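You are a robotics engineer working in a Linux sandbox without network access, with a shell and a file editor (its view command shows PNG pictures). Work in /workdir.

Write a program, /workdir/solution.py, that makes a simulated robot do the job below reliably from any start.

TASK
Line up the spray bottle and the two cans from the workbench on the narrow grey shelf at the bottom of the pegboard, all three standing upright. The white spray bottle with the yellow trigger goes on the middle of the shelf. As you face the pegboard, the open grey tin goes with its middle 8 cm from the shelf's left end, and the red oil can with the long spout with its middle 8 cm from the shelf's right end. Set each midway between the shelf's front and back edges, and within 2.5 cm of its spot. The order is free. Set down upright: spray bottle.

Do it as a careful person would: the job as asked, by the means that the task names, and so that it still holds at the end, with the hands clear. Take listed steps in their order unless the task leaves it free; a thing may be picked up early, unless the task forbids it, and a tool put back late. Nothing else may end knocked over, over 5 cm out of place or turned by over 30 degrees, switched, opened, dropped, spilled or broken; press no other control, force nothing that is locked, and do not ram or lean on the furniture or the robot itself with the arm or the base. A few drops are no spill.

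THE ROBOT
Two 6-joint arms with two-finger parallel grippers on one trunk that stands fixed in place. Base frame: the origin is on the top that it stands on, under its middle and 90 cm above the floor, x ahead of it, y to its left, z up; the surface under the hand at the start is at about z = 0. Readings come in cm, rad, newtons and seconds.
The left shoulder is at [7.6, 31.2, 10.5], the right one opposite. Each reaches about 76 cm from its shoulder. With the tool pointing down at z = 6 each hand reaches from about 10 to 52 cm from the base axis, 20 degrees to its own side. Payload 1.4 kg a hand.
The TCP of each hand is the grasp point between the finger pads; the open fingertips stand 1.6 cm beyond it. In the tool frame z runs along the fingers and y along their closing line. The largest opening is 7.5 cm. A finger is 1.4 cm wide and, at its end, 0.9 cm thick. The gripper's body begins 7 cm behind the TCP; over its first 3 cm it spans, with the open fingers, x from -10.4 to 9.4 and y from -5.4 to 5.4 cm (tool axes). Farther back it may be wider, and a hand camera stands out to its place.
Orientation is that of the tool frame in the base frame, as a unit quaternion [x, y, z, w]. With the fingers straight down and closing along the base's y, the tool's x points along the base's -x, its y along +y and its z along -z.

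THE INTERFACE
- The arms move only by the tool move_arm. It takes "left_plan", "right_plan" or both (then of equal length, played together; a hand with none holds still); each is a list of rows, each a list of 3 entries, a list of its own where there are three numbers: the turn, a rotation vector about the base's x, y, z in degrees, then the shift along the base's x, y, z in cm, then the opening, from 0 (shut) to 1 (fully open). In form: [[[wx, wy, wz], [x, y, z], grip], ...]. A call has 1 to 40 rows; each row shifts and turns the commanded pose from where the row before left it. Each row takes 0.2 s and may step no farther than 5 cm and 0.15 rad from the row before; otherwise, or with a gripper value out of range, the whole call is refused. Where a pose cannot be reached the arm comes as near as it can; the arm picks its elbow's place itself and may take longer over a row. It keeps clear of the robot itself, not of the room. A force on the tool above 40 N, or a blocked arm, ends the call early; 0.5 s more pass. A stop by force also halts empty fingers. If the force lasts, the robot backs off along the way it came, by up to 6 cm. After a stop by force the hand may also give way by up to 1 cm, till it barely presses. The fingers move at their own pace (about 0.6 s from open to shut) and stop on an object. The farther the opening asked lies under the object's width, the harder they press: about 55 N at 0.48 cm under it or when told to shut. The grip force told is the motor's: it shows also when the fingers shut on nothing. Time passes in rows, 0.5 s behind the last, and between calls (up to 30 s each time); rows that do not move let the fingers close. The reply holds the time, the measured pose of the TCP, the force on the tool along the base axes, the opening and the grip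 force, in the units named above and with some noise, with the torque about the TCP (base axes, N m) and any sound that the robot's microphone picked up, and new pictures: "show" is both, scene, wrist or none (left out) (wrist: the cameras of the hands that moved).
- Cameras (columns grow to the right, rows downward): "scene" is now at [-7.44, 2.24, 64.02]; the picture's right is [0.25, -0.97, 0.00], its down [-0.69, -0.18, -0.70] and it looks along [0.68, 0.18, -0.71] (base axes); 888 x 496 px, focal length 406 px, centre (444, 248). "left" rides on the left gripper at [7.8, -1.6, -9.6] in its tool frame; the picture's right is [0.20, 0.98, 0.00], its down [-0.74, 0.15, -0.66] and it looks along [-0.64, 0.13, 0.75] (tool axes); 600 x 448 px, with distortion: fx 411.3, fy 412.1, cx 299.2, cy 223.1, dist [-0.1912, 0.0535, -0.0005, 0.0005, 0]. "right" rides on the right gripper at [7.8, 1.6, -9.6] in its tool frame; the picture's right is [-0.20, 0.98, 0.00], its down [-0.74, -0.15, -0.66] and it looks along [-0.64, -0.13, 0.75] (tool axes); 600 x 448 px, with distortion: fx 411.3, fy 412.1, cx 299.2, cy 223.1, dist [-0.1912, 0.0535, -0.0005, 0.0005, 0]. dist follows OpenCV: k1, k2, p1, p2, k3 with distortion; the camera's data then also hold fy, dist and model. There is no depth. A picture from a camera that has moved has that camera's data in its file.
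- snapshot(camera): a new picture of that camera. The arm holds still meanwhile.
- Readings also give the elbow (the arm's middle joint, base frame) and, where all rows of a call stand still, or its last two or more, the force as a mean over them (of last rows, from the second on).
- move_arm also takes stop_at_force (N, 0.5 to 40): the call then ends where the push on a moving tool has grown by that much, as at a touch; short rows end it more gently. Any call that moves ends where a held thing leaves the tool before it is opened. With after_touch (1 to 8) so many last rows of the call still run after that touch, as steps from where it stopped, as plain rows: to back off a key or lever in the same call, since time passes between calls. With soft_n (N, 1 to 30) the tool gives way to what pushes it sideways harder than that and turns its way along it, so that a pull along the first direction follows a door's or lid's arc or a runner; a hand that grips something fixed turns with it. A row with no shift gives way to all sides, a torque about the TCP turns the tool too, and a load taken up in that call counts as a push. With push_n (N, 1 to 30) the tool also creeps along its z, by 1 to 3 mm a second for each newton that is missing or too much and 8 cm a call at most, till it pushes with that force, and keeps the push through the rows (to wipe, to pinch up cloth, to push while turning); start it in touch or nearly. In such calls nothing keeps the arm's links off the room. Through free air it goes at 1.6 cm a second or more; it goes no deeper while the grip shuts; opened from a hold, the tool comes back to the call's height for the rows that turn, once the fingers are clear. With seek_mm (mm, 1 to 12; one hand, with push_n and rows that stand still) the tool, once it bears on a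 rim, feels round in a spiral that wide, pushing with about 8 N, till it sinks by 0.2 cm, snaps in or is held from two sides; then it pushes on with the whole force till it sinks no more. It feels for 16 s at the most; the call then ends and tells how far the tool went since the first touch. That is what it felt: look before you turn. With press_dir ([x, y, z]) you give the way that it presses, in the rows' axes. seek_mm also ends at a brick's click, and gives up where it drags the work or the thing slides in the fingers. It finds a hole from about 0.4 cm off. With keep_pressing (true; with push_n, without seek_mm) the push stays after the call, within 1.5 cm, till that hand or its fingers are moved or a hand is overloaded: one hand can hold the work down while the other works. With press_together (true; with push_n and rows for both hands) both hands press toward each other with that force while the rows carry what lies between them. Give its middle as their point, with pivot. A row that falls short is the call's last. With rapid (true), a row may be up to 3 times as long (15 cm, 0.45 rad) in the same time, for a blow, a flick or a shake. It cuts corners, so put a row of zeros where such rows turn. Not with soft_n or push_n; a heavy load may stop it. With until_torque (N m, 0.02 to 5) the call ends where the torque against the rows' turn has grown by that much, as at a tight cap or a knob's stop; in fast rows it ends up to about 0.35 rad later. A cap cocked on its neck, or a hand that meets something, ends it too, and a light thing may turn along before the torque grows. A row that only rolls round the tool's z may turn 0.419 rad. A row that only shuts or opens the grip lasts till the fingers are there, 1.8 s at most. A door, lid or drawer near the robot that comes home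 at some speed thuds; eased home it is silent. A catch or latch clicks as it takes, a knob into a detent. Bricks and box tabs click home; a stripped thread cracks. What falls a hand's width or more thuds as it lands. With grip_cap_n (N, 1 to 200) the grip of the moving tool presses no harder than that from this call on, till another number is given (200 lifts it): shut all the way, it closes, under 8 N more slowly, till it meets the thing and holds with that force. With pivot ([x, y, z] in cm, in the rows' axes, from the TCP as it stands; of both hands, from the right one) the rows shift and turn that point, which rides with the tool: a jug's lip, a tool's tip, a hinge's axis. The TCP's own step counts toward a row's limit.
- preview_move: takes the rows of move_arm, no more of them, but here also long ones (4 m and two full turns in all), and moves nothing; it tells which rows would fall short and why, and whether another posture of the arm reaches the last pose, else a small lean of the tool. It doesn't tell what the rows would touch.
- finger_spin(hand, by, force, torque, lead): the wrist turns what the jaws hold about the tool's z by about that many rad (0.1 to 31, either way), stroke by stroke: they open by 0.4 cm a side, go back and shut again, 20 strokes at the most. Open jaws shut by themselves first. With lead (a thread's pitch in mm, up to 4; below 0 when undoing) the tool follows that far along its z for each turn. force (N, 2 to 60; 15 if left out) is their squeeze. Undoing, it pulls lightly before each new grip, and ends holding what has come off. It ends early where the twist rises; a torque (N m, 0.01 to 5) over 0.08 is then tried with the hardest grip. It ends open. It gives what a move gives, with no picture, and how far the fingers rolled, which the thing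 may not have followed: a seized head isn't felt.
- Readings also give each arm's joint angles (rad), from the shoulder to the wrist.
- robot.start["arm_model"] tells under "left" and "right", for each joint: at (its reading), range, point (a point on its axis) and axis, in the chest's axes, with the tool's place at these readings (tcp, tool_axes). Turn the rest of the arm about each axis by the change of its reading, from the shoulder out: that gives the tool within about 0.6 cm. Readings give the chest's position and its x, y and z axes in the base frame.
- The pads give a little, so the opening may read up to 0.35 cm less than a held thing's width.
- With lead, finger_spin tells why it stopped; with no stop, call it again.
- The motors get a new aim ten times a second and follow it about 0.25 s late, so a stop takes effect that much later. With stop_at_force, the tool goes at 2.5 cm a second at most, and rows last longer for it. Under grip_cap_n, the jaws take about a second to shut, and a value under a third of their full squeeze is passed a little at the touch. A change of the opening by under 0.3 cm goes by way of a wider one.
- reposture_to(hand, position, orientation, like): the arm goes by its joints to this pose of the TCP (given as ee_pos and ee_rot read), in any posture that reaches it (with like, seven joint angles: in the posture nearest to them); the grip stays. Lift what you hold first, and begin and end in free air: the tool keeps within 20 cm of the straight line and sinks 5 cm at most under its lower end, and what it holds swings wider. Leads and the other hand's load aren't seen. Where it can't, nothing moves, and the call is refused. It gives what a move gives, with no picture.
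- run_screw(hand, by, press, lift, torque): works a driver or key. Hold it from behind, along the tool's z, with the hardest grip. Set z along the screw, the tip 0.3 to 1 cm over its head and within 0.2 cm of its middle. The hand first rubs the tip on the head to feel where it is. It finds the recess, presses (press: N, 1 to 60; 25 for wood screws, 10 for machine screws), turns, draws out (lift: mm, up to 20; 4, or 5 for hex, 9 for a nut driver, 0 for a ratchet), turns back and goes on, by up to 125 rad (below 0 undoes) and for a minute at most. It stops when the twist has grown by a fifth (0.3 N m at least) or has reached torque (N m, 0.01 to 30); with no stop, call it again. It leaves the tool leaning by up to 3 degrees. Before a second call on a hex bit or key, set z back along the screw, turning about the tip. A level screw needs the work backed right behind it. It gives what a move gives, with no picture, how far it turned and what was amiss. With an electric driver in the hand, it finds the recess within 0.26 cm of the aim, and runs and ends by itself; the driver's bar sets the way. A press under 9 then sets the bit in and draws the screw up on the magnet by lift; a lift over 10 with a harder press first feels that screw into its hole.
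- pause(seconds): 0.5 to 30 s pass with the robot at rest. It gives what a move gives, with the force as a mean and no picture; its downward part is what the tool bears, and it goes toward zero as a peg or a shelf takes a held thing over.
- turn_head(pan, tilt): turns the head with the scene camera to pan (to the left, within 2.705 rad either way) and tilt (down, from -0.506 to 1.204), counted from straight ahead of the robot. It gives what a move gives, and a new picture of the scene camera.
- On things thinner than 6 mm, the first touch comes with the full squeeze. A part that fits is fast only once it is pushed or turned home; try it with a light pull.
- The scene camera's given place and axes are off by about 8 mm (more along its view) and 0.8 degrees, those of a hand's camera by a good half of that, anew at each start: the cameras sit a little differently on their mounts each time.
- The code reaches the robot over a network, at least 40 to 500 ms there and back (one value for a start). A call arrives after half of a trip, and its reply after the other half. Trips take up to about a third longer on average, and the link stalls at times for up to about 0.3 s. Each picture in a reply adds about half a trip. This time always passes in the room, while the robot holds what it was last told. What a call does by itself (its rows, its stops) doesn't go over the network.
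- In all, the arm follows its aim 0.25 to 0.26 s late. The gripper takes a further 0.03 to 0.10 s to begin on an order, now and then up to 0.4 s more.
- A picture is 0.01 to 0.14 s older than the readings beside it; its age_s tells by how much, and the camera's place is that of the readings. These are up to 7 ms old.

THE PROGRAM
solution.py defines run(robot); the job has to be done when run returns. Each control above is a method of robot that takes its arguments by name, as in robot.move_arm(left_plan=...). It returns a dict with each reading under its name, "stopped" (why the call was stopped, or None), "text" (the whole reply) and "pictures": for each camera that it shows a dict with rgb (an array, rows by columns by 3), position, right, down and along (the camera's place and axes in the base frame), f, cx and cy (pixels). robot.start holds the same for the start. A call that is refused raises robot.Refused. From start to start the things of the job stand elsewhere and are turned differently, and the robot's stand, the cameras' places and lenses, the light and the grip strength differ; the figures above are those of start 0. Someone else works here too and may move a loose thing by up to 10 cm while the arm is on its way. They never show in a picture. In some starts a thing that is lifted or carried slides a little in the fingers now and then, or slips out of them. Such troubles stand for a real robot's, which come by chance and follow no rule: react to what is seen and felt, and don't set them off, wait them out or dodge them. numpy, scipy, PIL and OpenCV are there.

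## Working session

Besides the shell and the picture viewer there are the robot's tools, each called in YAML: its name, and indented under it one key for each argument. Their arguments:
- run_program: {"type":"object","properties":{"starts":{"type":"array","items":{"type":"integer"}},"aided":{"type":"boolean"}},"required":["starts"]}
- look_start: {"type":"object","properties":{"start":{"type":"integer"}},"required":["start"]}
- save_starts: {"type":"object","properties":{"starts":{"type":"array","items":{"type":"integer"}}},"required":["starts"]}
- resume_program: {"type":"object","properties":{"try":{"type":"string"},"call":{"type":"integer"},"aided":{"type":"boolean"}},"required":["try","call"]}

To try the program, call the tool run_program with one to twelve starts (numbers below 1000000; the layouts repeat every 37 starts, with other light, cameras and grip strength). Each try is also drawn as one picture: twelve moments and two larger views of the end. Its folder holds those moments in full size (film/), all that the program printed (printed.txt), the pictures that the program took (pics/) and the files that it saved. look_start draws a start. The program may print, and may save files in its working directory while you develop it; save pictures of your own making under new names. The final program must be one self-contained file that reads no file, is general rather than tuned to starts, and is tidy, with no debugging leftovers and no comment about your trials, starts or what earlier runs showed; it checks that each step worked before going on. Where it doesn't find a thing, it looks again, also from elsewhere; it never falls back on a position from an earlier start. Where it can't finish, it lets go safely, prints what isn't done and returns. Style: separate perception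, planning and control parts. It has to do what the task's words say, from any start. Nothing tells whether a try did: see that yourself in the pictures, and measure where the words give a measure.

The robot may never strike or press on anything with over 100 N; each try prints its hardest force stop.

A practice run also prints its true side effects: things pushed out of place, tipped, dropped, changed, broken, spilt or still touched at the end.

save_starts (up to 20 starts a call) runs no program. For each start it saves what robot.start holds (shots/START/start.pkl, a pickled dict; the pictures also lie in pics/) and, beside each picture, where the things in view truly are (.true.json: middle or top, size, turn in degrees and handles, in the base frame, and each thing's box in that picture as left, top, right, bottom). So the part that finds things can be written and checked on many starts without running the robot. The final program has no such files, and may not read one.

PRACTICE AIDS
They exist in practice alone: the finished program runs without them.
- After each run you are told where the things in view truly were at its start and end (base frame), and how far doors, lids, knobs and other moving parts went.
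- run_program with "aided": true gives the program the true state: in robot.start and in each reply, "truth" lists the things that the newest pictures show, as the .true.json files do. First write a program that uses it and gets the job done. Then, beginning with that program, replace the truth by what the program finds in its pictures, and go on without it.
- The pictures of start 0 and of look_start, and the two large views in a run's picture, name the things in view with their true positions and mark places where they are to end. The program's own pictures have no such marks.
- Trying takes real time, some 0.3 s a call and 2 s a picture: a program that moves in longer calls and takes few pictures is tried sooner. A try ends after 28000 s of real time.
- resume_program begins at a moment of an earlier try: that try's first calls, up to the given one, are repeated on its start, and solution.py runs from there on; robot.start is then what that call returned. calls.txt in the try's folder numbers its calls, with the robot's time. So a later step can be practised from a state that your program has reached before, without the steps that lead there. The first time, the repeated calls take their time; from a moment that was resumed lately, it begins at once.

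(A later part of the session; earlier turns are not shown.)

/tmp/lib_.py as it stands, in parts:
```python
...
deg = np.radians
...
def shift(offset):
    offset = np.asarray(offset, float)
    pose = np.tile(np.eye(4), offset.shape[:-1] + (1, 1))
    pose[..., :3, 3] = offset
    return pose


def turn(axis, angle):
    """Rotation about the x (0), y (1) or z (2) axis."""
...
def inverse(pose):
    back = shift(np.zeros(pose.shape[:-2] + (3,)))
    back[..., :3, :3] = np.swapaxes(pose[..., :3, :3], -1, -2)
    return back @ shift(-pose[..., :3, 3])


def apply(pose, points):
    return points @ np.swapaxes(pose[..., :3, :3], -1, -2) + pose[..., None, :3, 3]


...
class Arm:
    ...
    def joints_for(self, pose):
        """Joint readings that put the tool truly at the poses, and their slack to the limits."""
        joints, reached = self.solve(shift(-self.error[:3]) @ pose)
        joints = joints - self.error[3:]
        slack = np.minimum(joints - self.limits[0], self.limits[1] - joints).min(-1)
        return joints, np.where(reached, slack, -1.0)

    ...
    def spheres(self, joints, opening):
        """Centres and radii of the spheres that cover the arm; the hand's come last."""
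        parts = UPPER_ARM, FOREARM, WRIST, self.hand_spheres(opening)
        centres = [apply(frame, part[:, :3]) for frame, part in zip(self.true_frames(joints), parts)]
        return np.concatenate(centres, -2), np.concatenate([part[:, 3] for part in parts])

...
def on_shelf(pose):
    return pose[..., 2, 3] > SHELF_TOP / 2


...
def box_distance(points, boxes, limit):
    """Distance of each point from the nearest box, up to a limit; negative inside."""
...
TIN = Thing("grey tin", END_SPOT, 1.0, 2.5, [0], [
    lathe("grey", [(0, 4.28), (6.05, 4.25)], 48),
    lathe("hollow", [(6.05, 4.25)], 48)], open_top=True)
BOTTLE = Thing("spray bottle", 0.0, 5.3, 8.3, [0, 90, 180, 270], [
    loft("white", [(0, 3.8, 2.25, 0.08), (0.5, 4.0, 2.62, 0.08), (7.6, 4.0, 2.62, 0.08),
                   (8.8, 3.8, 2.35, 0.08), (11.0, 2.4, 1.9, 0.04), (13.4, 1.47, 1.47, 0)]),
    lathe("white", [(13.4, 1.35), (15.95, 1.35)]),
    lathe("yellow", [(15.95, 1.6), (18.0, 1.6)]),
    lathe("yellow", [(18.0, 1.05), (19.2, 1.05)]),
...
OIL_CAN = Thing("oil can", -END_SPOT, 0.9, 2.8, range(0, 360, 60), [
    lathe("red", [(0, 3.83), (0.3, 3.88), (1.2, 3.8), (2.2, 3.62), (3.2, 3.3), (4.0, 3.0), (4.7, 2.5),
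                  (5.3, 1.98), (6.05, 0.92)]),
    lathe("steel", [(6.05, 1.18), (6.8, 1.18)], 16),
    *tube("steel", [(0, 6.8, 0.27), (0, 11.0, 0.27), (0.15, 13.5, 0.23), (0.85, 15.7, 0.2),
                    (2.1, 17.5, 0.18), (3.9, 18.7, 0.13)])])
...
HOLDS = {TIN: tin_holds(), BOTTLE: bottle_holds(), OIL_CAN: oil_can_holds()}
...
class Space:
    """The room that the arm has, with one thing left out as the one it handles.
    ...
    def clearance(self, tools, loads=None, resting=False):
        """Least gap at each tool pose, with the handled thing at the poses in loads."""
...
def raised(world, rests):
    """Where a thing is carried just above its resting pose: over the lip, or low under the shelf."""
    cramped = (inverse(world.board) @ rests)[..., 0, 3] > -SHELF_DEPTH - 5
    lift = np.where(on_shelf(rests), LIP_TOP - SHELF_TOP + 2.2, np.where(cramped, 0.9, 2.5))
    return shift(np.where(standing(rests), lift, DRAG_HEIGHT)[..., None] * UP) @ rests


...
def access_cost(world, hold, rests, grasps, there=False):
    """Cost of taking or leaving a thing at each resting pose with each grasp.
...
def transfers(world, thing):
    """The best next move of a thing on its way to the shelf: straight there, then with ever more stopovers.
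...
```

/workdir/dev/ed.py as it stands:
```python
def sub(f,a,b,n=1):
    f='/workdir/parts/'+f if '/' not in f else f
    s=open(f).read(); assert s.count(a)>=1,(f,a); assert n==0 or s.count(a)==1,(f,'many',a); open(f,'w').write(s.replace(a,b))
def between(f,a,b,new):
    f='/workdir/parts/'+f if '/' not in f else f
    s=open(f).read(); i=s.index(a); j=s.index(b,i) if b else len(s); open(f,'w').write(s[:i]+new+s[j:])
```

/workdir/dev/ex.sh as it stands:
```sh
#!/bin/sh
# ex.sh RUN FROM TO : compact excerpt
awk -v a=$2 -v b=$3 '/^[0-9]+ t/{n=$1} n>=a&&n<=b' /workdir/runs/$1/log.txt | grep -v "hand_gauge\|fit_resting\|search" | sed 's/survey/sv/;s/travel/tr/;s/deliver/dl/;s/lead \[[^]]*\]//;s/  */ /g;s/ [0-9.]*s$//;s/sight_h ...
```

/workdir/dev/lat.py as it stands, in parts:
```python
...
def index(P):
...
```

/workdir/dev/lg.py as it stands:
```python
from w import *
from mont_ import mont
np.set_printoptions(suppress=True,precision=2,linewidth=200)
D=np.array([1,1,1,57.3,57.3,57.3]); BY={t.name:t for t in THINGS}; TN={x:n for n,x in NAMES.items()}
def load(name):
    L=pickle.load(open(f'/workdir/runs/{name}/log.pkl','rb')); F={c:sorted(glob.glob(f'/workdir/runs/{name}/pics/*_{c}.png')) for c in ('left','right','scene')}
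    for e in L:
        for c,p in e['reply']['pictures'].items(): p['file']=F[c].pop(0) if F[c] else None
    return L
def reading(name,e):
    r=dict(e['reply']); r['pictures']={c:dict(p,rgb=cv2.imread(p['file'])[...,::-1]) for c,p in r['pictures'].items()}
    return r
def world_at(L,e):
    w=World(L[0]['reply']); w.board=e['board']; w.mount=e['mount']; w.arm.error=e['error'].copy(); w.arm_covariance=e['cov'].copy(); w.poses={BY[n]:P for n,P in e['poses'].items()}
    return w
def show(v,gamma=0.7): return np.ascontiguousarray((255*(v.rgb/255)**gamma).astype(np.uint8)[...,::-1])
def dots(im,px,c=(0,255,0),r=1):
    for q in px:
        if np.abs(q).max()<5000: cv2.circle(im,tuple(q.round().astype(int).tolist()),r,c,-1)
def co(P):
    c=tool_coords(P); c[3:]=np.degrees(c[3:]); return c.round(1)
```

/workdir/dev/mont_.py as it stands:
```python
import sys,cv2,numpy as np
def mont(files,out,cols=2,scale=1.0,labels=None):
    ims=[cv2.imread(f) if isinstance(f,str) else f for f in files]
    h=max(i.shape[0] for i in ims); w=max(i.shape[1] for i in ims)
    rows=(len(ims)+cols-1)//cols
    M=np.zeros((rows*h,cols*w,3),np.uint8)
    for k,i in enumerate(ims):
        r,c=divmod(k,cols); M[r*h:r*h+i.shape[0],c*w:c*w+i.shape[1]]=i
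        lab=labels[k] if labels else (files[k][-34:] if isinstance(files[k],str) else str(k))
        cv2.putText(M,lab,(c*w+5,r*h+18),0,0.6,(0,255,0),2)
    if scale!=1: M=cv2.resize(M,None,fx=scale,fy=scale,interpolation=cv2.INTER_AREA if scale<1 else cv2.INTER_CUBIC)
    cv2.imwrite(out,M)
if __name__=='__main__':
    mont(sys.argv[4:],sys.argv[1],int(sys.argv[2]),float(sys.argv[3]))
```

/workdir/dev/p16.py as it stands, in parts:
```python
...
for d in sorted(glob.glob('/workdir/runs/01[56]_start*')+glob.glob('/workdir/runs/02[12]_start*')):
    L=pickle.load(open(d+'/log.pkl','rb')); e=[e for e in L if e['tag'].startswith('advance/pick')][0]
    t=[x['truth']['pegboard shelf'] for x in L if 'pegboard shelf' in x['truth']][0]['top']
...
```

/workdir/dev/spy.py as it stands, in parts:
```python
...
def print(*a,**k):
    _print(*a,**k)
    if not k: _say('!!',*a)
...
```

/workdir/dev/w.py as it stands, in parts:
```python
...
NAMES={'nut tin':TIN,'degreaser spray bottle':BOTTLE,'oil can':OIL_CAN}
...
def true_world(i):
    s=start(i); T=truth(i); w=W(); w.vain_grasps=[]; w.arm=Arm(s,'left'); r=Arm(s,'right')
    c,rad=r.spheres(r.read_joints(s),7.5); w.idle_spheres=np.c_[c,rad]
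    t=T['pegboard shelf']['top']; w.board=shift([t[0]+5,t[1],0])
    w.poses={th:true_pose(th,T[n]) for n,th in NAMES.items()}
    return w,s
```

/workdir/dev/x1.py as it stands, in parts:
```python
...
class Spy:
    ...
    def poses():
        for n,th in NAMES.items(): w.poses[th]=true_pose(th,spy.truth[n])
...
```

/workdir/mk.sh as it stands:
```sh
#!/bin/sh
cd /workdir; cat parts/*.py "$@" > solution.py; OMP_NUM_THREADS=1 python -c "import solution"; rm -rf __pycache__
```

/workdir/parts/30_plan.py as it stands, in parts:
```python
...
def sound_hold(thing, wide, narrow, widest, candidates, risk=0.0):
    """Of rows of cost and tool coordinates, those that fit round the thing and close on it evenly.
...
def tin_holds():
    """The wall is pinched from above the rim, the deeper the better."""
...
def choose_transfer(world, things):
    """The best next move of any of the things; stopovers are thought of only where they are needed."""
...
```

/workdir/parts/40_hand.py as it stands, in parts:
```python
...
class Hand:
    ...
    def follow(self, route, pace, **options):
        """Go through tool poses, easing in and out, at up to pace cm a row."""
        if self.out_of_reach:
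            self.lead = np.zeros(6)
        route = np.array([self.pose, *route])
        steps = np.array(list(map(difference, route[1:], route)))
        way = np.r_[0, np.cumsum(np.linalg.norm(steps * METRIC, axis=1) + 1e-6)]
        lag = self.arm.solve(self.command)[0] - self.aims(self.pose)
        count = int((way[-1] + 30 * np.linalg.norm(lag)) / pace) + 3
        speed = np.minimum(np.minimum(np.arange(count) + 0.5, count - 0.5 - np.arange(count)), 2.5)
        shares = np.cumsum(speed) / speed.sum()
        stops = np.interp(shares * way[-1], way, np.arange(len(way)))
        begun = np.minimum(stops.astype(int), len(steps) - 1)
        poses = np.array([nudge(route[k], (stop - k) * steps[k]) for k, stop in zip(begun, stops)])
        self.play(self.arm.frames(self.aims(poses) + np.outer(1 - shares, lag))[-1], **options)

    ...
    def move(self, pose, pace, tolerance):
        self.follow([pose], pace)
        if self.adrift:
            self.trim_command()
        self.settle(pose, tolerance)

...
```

View /workdir/runs/033_start168/film.png

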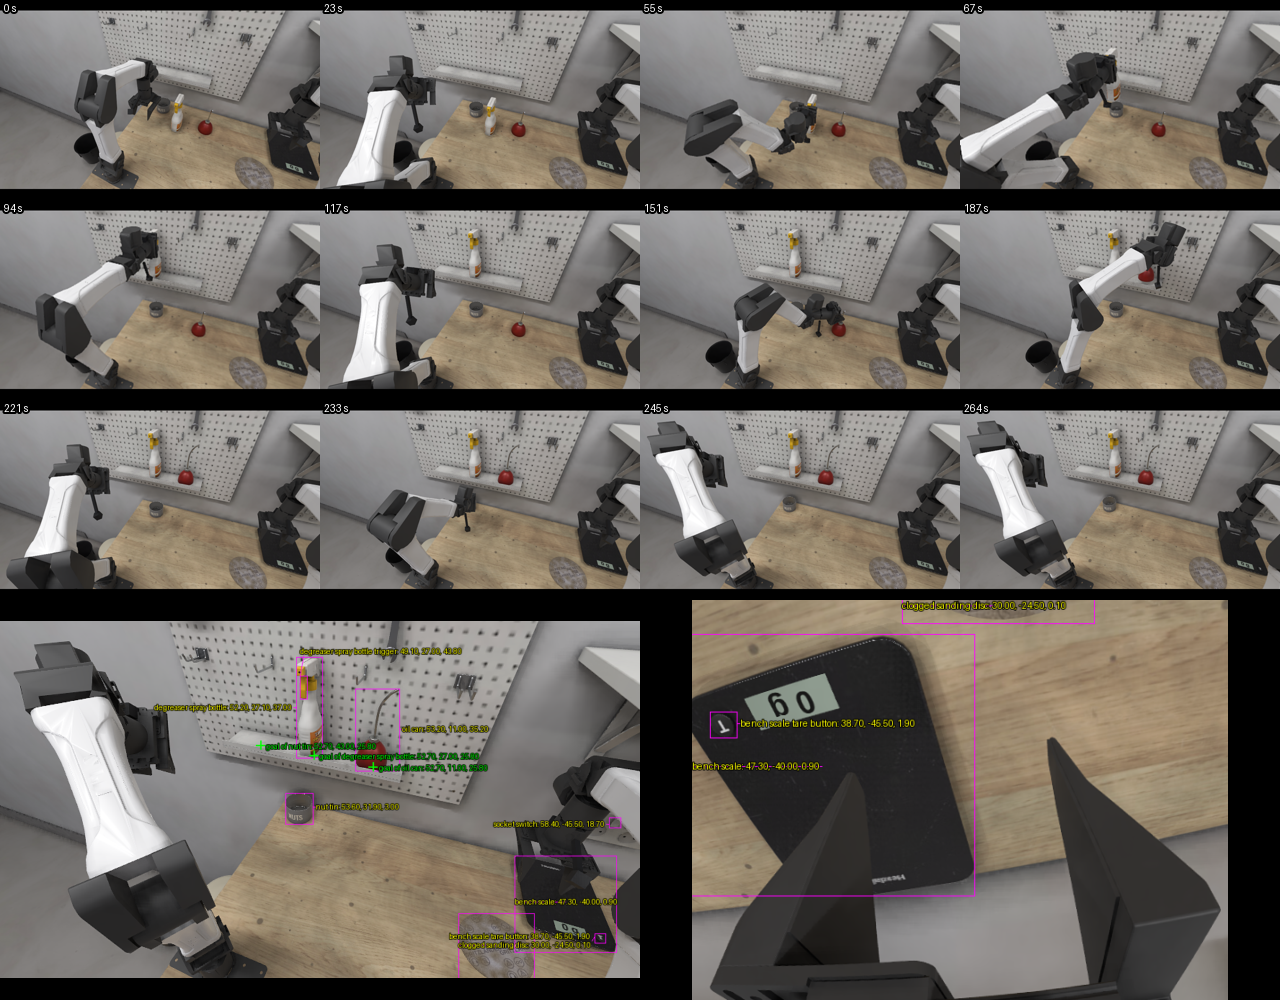

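```bash
cd /workdir/dev; cat > /tmp/t.py <<'EOF'
from lg import *
name='033_start168'; L=load(name); e=L[-1]; w=world_at(L,e); P=w.poses[TIN]; print((inverse(w.board)@P)[:3,3], w.arm.error*np.r_[1,1,1,[57.3]*6])
h=HOLDS[TIN][0]; c=access_cost(w,h,P[None],h.grasps,there=True)[0]; print(np.isfinite(c).sum(),np.sort(c)[:10])
T=P@h.grasps; sp=Space(w,h.wide,TIN); j,sl=w.arm.joints_for(T); g=sp.clearance(T); g2=sp.clearance(raised(w,P)@h.grasps)
for k in np.argsort(-np.minimum(g,g2))[:10]: print(co(T[k]),'slack %.2f gap %.2f %.2f'%(sl[k],g[k],g2[k]),c[k].round(1),h.costs[k].round(1))
for t in transfers(w,TIN): print(t and (t.cost,co(P@t.grasp),co(t.target@t.grasp)))
k=np.argmax(np.minimum(g,g2)); C,r=w.arm.spheres(j[k:k+1],h.wide); d=box_distance(apply(sp.to_board,C),sp.solids,20)[0]-r; print(np.argsort(d)[:6],np.sort(d)[:6],len(r),apply(sp.to_board,C)[0][np.argmin(d)])
EOF
OMP_NUM_THREADS=1 PYTHONPATH=.:$PYTHONPATH python /tmp/t.py
```

```text
[-3.88  5.01  0.  ] [ 0.55  0.72 -0.23  0.13  0.3  -0.05  0.74 -0.44  1.92]
0 [inf inf inf inf inf inf inf inf inf inf]
[ 51.1  30.4   5.4 -60.    0.   27. ] slack 0.49 gap 1.23 0.33 inf 13.8
[ 51.3  30.2   4.8 -60.    0.   30. ] slack 0.54 gap 1.18 0.28 inf 10.6
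[53.9 37.1  5.4 15.   0.  27. ] slack 0.83 gap 0.33 0.06 inf 13.3
[ 53.9  29.    5.4 -15.    0.   27. ] slack 0.83 gap 0.27 -0.02 inf 13.3
[ 51.1  30.5   5.4 -60.    0.   30. ] slack 0.54 gap 0.77 -0.13 inf 12.2
[ 51.3  30.1   4.4 -60.    0.   36. ] slack 0.65 gap 0.76 -0.14 inf 5.8
[ 51.2  30.3   4.8 -60.    0.   33. ] slack 0.59 gap 0.74 -0.16 inf 7.7
[52.9 36.9  5.4 30.   0.  27. ] slack 0.85 gap -0.11 -0.48 inf 14.4
[55.  29.1  5.4 -0.   0.  27. ] slack 0.86 gap -0.19 -0.50 inf 13.3
[55.  37.1  5.4 -0.   0.  27. ] slack 0.88 gap -0.21 -0.53 inf 13.3
None
None
None
[15 14 12 13 73 72] [1.23 2.44 2.81 2.96 3.06 3.42] 74 [-7.08 15.23 20.17]
```

```bash
cd /workdir/dev; cat > /tmp/t.py <<'EOF'
from lg import *
N=0
for d in sorted(glob.glob('/workdir/runs/01[5-9]_*')+glob.glob('/workdir/runs/02*')+glob.glob('/workdir/runs/03*')):
    name=d.split('/')[-1]
    try: L=pickle.load(open(d+'/log.pkl','rb'))
    except Exception: continue
    if 'tag' not in L[-1] or L[-1].get('board') is None: continue
    N+=1; held=set(); first={}
    for e in L:
        if e.get('grip') is not None: held.add(e['thing'])
        for n,th in NAMES.items():
            t=e['truth'].get(n)
            if t is None or th.name in held: continue
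            c=np.array(t['centre']); 
            if n in first and np.linalg.norm(c-first[n])>2.5 and t['tilt']<5:
                B=inverse(L[-1]['board']); print(name,e['n'],th.name[:3],'target' if e['thing']==th.name else 'other',apply(B,first[n])[0][:2].round(1),'by',(c-first[n])[:2].round(1),np.linalg.norm(c-first[n]).round(1)); first[n]=c
            first.setdefault(n,c)
print(N)
EOF
OMP_NUM_THREADS=1 PYTHONPATH=.:$PYTHONPATH python /tmp/t.py; ls
```

```text
016_start26 13 gre target [-15.8   1.6] by [-8.9  0.6] 8.9
020_start12 121 gre other [-13.1   3.3] by [2.3 2.1] 3.1
021_start33 13 gre target [-28.2   0.3] by [4.3 7.4] 8.6
022_start29 58 gre target [-16.1   6.1] by [ 5.7 -1.4] 5.9
026_start117 13 gre target [-14.    5.3] by [-7.8  2.2] 8.1
027_start111 59 gre target [-6.6  7.2] by [-9.3 -3.6] 10.0
033_start165 56 gre target [-21.5   4.8] by [-2.  -2.2] 3.0
033_start168 108 gre target [-7.5 -1.9] by [3.  5.8] 6.5
135
bak
cam.py
chk.py
d1.py
e1.py
e2.py
e3.py
ed.py
errs.pkl
ex.sh
f1.py
f2.py
g1.py
g2.py
h1.py
h2.py
h3.py
h4.py
hc.py
he.py
hj.py
hj2.py
hs.py
hv1.py
hv2.py
kin.py
lat.py
lg.py
m0.py
m1.py
mont_.py
o1.py
off.py
p1.py
p10.py
p11.py
p12.py
p13.py
p14.py
p15.py
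p16.py
p17.py
p18.py
p19.py
p2.py
p20.py
p21.py
p22.py
p3.py
p4.py
p5.py
p6.py
p7.py
p8.py
p9.py
q1.py
q2.py
q3.py
q4.py
q5.py
r1.py
r2.py
r3.py
rp.py
s1.py
s2.py
s3.py
s4.py
s5.py
s6.py
s7.py
s8.py
sag.py
sm.py
spy.py
t1.py
t2.py
t3.py
t4.py
t5.py
t6.py
t7.py
t8.py
t9.py
tin.py
tip.py
v1.py
vis.py
w.py
why.py
x1.py
x2.py
z1.py
z2.py
z3.py
z4.py
z5.py
z6.py
z7.py
z8.py
z9.py
```

```bash
cd /workdir/dev; cat > /tmp/e.py <<'EOF'
from ed import *
between('30_plan.py','def tin_holds():','def bottle_holds','''def tin_holds():
    """The wall is pinched from above the rim, the deeper the better; a flat pinch reaches under the shelf."""
    def pinches(depths, pitches):
        rows = []
        for course, side, depth, pitch in itertools.product(
                deg(np.arange(0, 360, 15)), (-1, 1), depths, deg(pitches)):
            # The pads cross the rim this far ahead of the TCP and behind it; the wall is held midway.
            ahead = 1.55 * np.cos(pitch) + 0.5 * np.sin(pitch)
            behind = (depth + 0.8 / np.cos(pitch)) / np.tan(pitch)
            place = apply(turn(2, course), np.array([(behind - ahead) / 2, 4.0 * side, TIN.height - depth]))
            rows.append([20 * max(0, deg(45) - pitch) + 7 * (1.7 - depth), *place[0], course, 0, pitch])
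        return rows

    return [sound_hold(TIN, 4.2, 3.2, 1.3, pinches((0.7, 1.2, 1.7), [27, 30, 33, 36, 39, 42, 45, 60])),
            sound_hold(TIN, 4.2, 3.2, 1.3, pinches((0.0, 0.3), [22, 24]), risk=np.inf)]


''')
EOF
PYTHONPATH=.:$PYTHONPATH python /tmp/e.py; cat > fm.py <<'EOF'
"""feasibility map of one thing alone"""
from lg import *
th={'t':TIN,'b':BOTTLE,'o':OIL_CAN}[sys.argv[1]]; bx,by=map(float,sys.argv[2:4]); xs=eval(sys.argv[4]); ys=eval(sys.argv[5])
w,s=true_world(0); w.board=shift([bx,by,0]); print([len(h.grasps) for h in HOLDS[th]],[h.width.round(2) for h in HOLDS[th]]); print('      ',*['%6.0f'%y for y in ys])
for x in xs:
    row=[]
    for y in ys:
        w.poses={th:w.board@shift([x,y,0])}; p=choose_transfer(w,[th])
        row.append('     -' if not p else '%s%d %3.0f'%(' ' if on_shelf(p.target) else 'S',[h.grasps is p.hold.grasps for h in HOLDS[th]].index(True),p.cost))
    print('%6.1f'%x,*row,flush=True)
EOF
export OMP_NUM_THREADS=1 PYTHONPATH=.:$PYTHONPATH; (timeout 500 python fm.py t 57.7 27 "[-3.3,-4,-5,-6,-8,-35,-39,-43]" "[10,5,0,-6,-12]" > /tmp/m1 &  timeout 500 python fm.py t 52.7 42 "[-3.3,-4,-5,-6,-8,-30,-34,-38]" "[10,5,0,-6,-12]" > /tmp/m2; wait); cat /tmp/m1 /tmp/m2
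```

```text
[960, 192] [np.float64(1.01), np.float64(0.78)]
           10      5      0     -6    -12
  -3.3 S1  65 S1  68 S1  67 S1  62 S1  60
  -4.0 S1  52 S1  52 S1  52  0  61 S1  50
  -5.0  0  30  0  33  0  36  0  40  0  44
  -6.0  0  24  0  24  0  24  0  25  0  26
  -8.0  0  17  0  18  0  19  0  20  0  21
 -35.0  0  26  0  28  0  27  0  24  0  22
 -39.0  0  39  0  48  0  45  0  32  0  25
 -43.0  0  64 S0  65 S0  60  0  50  0  28
[960, 192] [np.float64(1.01), np.float64(0.78)]
           10      5      0     -6    -12
  -3.3 S1  68 S1  69 S1  71 S1  74 S1  78
  -4.0 S1  63 S1  62 S1  61 S1  62 S1  63
  -5.0  0  28  0  29  0  30  0  32  0  36
  -6.0  0  27  0  26  0  26  0  26  0  26
  -8.0  0  27  0  26  0  26  0  26  0  26
 -30.0  0  31  0  32  0  38  0  39  0  46
 -34.0  0  32  0  37  0  41  0  53  0  61
 -38.0  0  32  0  39  0  52 S0  55 S0  83
```

```bash
cd /workdir; ./mk.sh dev/spy.py; awk 'length>112' parts/*.py; cd dev; export OMP_NUM_THREADS=1 PYTHONPATH=.:$PYTHONPATH; (timeout 560 python fm.py b 57.7 27 "[-3.3,-5,-7,-10,-30,-35,-40]" "[4,-4,-12,-20,-28]" > /tmp/m1 &  timeout 560 python fm.py o 52.7 32 "[-3.3,-5,-7,-20,-30,-35,-40]" "[-8,-16,-24,-32,-40,-46]" > /tmp/m2; wait); cat /tmp/m1 /tmp/m2
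```

```text
[55, 105, 95] [np.float64(3.0), np.float64(2.56), np.float64(3.1)]
            4     -4    -12    -20    -28
  -3.3      -      -      -  0  31  0  24
  -5.0  0  13  0  13  0  14  0  15  0  12
  -7.0  0   6  0   6  0   7  0   8  0   9
 -10.0  0   8  0   6  0   8  0   9  0   9
 -30.0 S1  44 S1  44 S1  43  0  25  0  28
 -35.0 S1  49 S1  53 S1  53 S1  53 S1  58
 -40.0 S1  75      -      - S2  94 S2  84
[719] [np.float64(0.86)]
           -8    -16    -24    -32    -40    -46
  -3.3  0  30  0  30  0  30  0  31  0  31  0  31
  -5.0  0  22  0  21  0  20  0  20  0  19  0  20
  -7.0  0  21  0  19  0  19  0  18  0  18  0  18
 -20.0  0  24  0  21  0  18  0  18  0  18  0  19
 -30.0  0  59  0  35  0  23  0  19  0  19  0  18
 -35.0 S0 265  0  51  0  25  0  19  0  18  0  18
 -40.0      - S0  48  0  28  0  20  0  17  0  17
```

run_program:
  starts: [168]
  aided: true

```text
start 168: the program ran to its end; ended at 330 s after 154 calls; force stops 0; side effects: none; picture: runs/034_start168/film.png
truly, at the start (base frame, cm): degreaser spray bottle middle [39.8, 14.1, 11.2], turned 0.0 degrees; pegboard shelf top [52.7, 27.0, 25.8], turned -90.0 degrees; nut tin middle [50.6, 26.1, 3.0], turned -85.0 degrees; oil can middle [45.4, -1.0, 9.4], turned -179.0 degrees; clogged sanding disc middle [30.0, -24.5, 0.1], turned -60.0 degrees; bench scale middle [47.3, -40.0, 0.9], turned -90.0 degrees; degreaser spray bottle trigger middle [36.7, 14.1, 18.0], turned to -0.0 degrees (shut 0.0, open 20.0); bench scale tare button middle [38.7, -45.5, 1.9], slid to -0.0 (shut 0.0, open 0.2)
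truly, at the end (base frame, cm): degreaser spray bottle middle [52.0, 26.9, 37.0], turned 0.0 degrees; pegboard shelf top [52.7, 27.0, 25.8], turned -90.0 degrees; nut tin middle [52.9, 42.5, 28.8], turned -87.0 degrees; oil can middle [53.2, 11.1, 35.2], turned -96.0 degrees; clogged sanding disc middle [30.0, -24.5, 0.1], turned -60.0 degrees; bench scale middle [47.3, -40.0, 0.9], turned -90.0 degrees; bench scale tare button middle [38.7, -45.5, 1.9], slid to -0.0 (shut 0.0, open 0.2); socket switch middle [58.4, -45.5, 18.7], turned to -7.0 degrees (shut -7.0, open 7.0); degreaser spray bottle trigger middle [48.9, 26.9, 43.8], turned to -0.0 degrees (shut 0.0, open 20.0)
truly, parts that move: degreaser spray bottle trigger turns from 0 (shut) to 20 (open) degrees: -0 at the start, -0 to -0 on the way, -0 at the end; bench scale tare button slides from 0 (shut) to 2 (open) mm: -0 at the start, -0 to -0 on the way, -0 at the end; socket switch turns from -7 (shut) to 7 (open) degrees: -7 at the start, -7 to -7 on the way, -7 at the end; second socket switch turns from -7 (shut) to 7 (open) degrees: 7 at the start, 7 to 7 on the way, 7 at the end
Looking again: the grey tin has slid in the fingers.
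```

resume_program:
  try: "033_start168"
  call: 115
  aided: true

```text
start 168: the program ran to its end; ended at 451 s after 102 calls; force stops 0; side effects: none; picture: runs/035_start168/film.png
truly, at the start (base frame, cm): degreaser spray bottle middle [39.8, 14.1, 11.2], turned 0.0 degrees; pegboard shelf top [52.7, 27.0, 25.8], turned -90.0 degrees; nut tin middle [50.6, 26.1, 3.0], turned -85.0 degrees; oil can middle [45.4, -1.0, 9.4], turned -179.0 degrees; clogged sanding disc middle [30.0, -24.5, 0.1], turned -60.0 degrees; bench scale middle [47.3, -40.0, 0.9], turned -90.0 degrees; degreaser spray bottle trigger middle [36.7, 14.1, 18.0], turned to -0.0 degrees (shut 0.0, open 20.0); bench scale tare button middle [38.7, -45.5, 1.9], slid to -0.0 (shut 0.0, open 0.2)
truly, at the end (base frame, cm): degreaser spray bottle middle [52.2, 27.0, 37.0], turned 2.0 degrees; pegboard shelf top [52.7, 27.0, 25.8], turned -90.0 degrees; nut tin middle [52.6, 42.9, 28.8], turned -49.0 degrees; oil can middle [53.1, 11.0, 35.2], turned -97.0 degrees; clogged sanding disc middle [30.0, -24.5, 0.1], turned -60.0 degrees; bench scale middle [47.3, -40.0, 0.9], turned -90.0 degrees; bench scale tare button middle [38.7, -45.5, 1.9], slid to -0.0 (shut 0.0, open 0.2); socket switch middle [58.4, -45.5, 18.7], turned to -7.0 degrees (shut -7.0, open 7.0); degreaser spray bottle trigger middle [49.2, 26.9, 43.8], turned to -0.0 degrees (shut 0.0, open 20.0)
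truly, parts that move: degreaser spray bottle trigger turns from 0 (shut) to 20 (open) degrees: -0 at the start, -0 to -0 on the way, -0 at the end; bench scale tare button slides from 0 (shut) to 2 (open) mm: -0 at the start, -0 to -0 on the way, -0 at the end; socket switch turns from -7 (shut) to 7 (open) degrees: -7 at the start, -7 to -7 on the way, -7 at the end
Looking again: the grey tin has slid in the fingers.
```

```bash
cd /workdir/dev; ./ex.sh 035_start168 0 56 | sed 's/advance\///'; echo; ./ex.sh 033_start161 58 100 | sed 's/advance\///' | cut -c1-120
```

```text
1 t246 find_board/<genexpr>/turn_head rows 0 [24.3 47.4 33.8 26. -2.1 40.5] w 4.23 F [-0. 1. 1.] 
3 4 == transfer grey tin cost 54 [53.4 37. 6. 15. 0. 24. ] -> [43.3 35.9 6. 15. 0. 24. ]
5 t261 pick rows 2 [24.6 49. 32.6 23.7 1. 43. ] w 4.22 F [-0. 1. 3.] 
6 t264 pick/tr rows 8 [31.2 45. 25.6 20.9 1.1 38.1] w 4.22 F [1. 1. 3.] 
7 8 t268 pick/tr rows 8 [37.4 41.5 19.5 18.8 0.7 32.9] w 4.22 F [-1. 2. 2.] 
9 10 t272 pick/tr rows 7 [43. 38.5 13.5 16.7 0.5 28.4] w 4.22 F [ 1. -0. 1.] 
11 12 t276 pick/tr rows 7 [48. 35.6 8.6 14.9 0.4 24.7] w 4.22 F [-2. 1. 2.] 
13  sight gre q0.65 s0.56 err [-0.08 -0.07 -0.19] tilt 0.2/0 yaw 84 true [53.6, 31.9, 3.0]
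14 t280 pick rows 4 [47.8 35.6 8.2 14.7 0.3 24.6] w 4.22 F [2. 0. 0.] 
16 t284 pick rows 7 [50.3 36. 7. 15.2 -0.2 23.7] w 4.22 F [-3. -1. 0.] 
19  sight gre q0.69 s0.60 err [-0.2 0.11 -0.17] tilt 0.7/0 yaw 84 true [53.6, 31.9, 3.0]
20 t289 pick rows 6 [52.8 36.8 5.8 14.8 -0. 23.8] w 4.22 F [-3. -0. 1.] 
22  sight gre q0.61 s0.60 err [-0.29 0.18 -0.19] tilt 0.7/0 yaw 84 true [53.6, 31.9, 3.0]
23 t293 pick rows 2 [53.1 37.1 6. 14.7 -0.3 23.1] w 0.51 F [-1. -0. 3.] 
24  H gre q0.57 s0.56 err [-0.25 0.12 -0.26] tilt 2.6/2 yaw 77 true [54.2, 32.0, 3.2] ng1 grip [-0.3 -0.1 0.2 1.1 1.3 -0.4]
25 t296 pick rows 5 [53.1 37.1 6.7 14.6 -0.1 23.6] w 0.51 F [ 2. -0. -4.] 
26  H gre q0.61 s0.56 err [-0.2 0.05 -0.1 ] tilt 2.1/2 yaw 77 true [54.1, 32.1, 3.7] ng1 grip [-0.3 -0.1 0.2 1.1 1.3 -0.4]
27 t301 dl/tr rows 7 [47.5 36.6 9.5 15.5 1. 24.5] w 0.51 F [ 2. 1. -2.] 
28  H gre q0.73 s1.19 err [-0. 0. -0.14] tilt 0.3/1 yaw 76 true [48.5, 31.9, 6.4] ng2 grip [-0.3 -0.1 0.2 1.1 1.3 -0.4]
29 t306 dl/tr rows 7 [42.7 35.9 6.8 14.9 1.6 25.9] w 0.51 F [ 4. 0. -1.] 
30  H gre q0.73 s1.17 err [-0.06 0.02 -0.08] tilt 1.0/1 yaw 76 true [43.5, 30.9, 3.7] ng2 grip [-0.3 -0.1 0.2 1.1 1.3 -0.4]
31 t310 dl rows 4 [42.8 35.7 6.8 15. 1.5 25.8] w 0.51 F [-0. 0. -0.] 
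33  H gre q0.75 s1.17 err [-0.02 0.01 -0.02] tilt 0.2/0 yaw 76 true [43.7, 30.9, 3.9] ng2 grip [-0.3 -0.1 0.2 1.1 1.3 -0.4]
34 t315 dl/touch_down rows 5 [42.8 36. 6.2 15.1 1.8 25.4] w 0.51 F [-0. -2. 1.] 
35 t317 dl/touch_down rows 7 [42.9 35.8 6.1 14.9 1.9 25.3] w 0.51 F [-3. 1. 0.] 
36  H gre q0.70 s1.17 err [-0.09 -0.02 -0.09] tilt 0.5/0 yaw 76 true [43.7, 31.0, 3.0] ng2 grip [-0.3 -0.1 0.2 1.1 1.3 -0.4]
37 t320 dl/release rows 2 [42.9 35.9 6.1 14.9 1.6 25.4] w 4.22 F [-2. -0. 1.] 
38 t324 next_transfer/sv/rise/back_out rows 12 [37.8 34.6 8.8 14.8 2. 25.2] w 4.22 F [ 1. 0. -2.] 
39 t328 next_transfer/sv/rise rows 20 [38. 34.8 29.9 15.1 1.8 25.1] w 4.22 F [-1. -0. -3.] 
40 t330 next_transfer/sv/tr rows 8 [31.4 41.7 31.4 20.4 0.7 33.2] w 4.22 F [-1. -0. -2.] 
41 42 t335 next_transfer/sv/tr rows 8 [24.4 48.6 33.3 25.1 0.4 41.9] w 4.22 F [ 1. -2. -3.] 
43 == transfer grey tin cost 15 [45.1 36.1 4.8 0.3 0. 33. ] -> [53.1 48.1 30.6 15.2 0. 33. ]
44 t338 pick rows 2 [24.5 48.5 33.3 25.1 -0. 41.7] w 4.22 F [ 1. -1. -2.] 
45 t341 pick/tr rows 8 [31.4 46.6 26.8 20.1 -0.1 47.2] w 4.22 F [2. 2. 3.] 
46 47 t345 pick/tr rows 8 [36.5 42.6 19.5 13.4 0.1 46. ] w 4.22 F [2. 1. 2.] 
48 49 t349 pick/tr rows 7 [40.1 39. 14.2 4.4 -0. 41.2] w 4.22 F [4. 2. 1.] 
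50 51 t353 pick/tr rows 7 [40.3 36.3 8.2 -0.1 0.2 33.4] w 4.22 F [2. 1. 0.] 
52  sight gre q0.74 s0.70 err [-0.03 -0.05 0.07] tilt 2.1/0 yaw 76 true [43.7, 31.0, 3.0]
53 t356 pick rows 4 [40.3 36.2 8.3 0. 0.1 34.9] w 4.22 F [-1. 1. -1.] 
55 t359 pick rows 6 [42.2 36. 6.5 0.3 -0. 35.8] w 4.22 F [-4. -0. 0.] 

58 t138 pick/tr rows 8 [18.7 51.3 16.1 30.8 -0.5 31.4] w 4.17 F [1. 1. 2.] 
59 60 t142 pick/tr rows 7 [16.3 49.9 9.3 29.4 -0.4 28.9] w 4.17 F [-0. 1. 2.] left hand out of reach, approached as far 
64  sight gre q0.80 s0.59 err [-0.06 -0.06 -0.14] tilt 0.1/0 yaw -84 true [22.5, 47.7, 3.0]
65 t149 pick rows 9 [16.4 49.8 9.3 29.4 -0.1 28.8] w 4.17 F [-1. 1. -1.] left hand out of reach, approached as far as th
69 t153 pick rows 5 [16.4 49.8 9.3 29.4 -0.1 28.8] w 4.17 F [-1. -0. 0.] left hand out of reach, approached as far as th
73 t157 pick rows 5 [16.4 49.8 9.3 29.4 -0.1 28.9] w 4.17 F [ 0. -0. 1.] left hand out of reach, approached as far as th
77 t161 pick rows 7 [16.4 49.8 9.3 29.4 -0.1 28.9] w 4.17 F [-1. 1. 1.] left hand out of reach, approached as far as the
81  sight gre q0.81 s0.59 err [ 0.01 -0.1 -0.13] tilt 0.2/0 yaw -84 true [22.5, 47.7, 3.0]
82 t166 pick rows 12 [16.4 49.8 9.3 29.6 -0.1 28.9] w 4.17 F [-1. 1. 0.] left hand out of reach, approached as far as th
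86  sight gre q0.84 s0.59 err [ 0.03 -0.11 -0.13] tilt 0.3/0 yaw -84 true [22.5, 47.7, 3.0]
87 t172 pick rows 12 [16.4 49.8 9.3 29.6 -0.1 28.9] w 4.17 F [-0. 0. 0.] left hand out of reach, approached as far as th
91  sight gre q0.84 s0.59 err [ 0.01 -0.11 -0.13] tilt 0.4/0 yaw -84 true [22.5, 47.7, 3.0]
92 t177 pick rows 16 [16.4 49.8 9.3 29.6 -0.1 28.9] w 4.17 F [-0. 0. 1.] left hand out of reach, approached as far as th
!! Looking again: a move ended early (the arm fell short).
93 t178 next_transfer/sv/rise/back_out rows 5 [16.4 49.8 9.3 29.6 -0.1 28.9] w 4.17 F [-1. 0. 0.] left hand out of reach
97 t186 next_transfer/sv/rise rows 19 [16.5 50. 28.7 29.7 0.4 28.7] w 4.17 F [ 1. -0. -2.] 
98 t188 next_transfer/sv/tr rows 8 [24.5 48.6 32.9 44.1 0.3 41.8] w 4.17 F [-2. 0. -3.] 
99 == transfer grey tin cost 35 [21.7 52.1 5.4 15. 0. 27. ] -> [46.4 62.4 31.2 22.9 0. 27. ]
100 t191 pick rows 2 [24.3 48.5 33.1 43.9 0.7 42. ] w 4.17 F [-0. -0. -2.] 
```

```bash
cd /workdir/dev; cat > /tmp/e.py <<'EOF'
from ed import *
sub('40_hand.py','''        if self.out_of_reach:
            self.lead = np.zeros(6)
        route''','''        if self.adrift:
            self.lead = np.zeros(6)
        route''')
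EOF
PYTHONPATH=.:$PYTHONPATH python /tmp/e.py; cd ..; ./mk.sh dev/spy.py; cp -r parts dev/bak/parts_036
```

```text
(no output)
```

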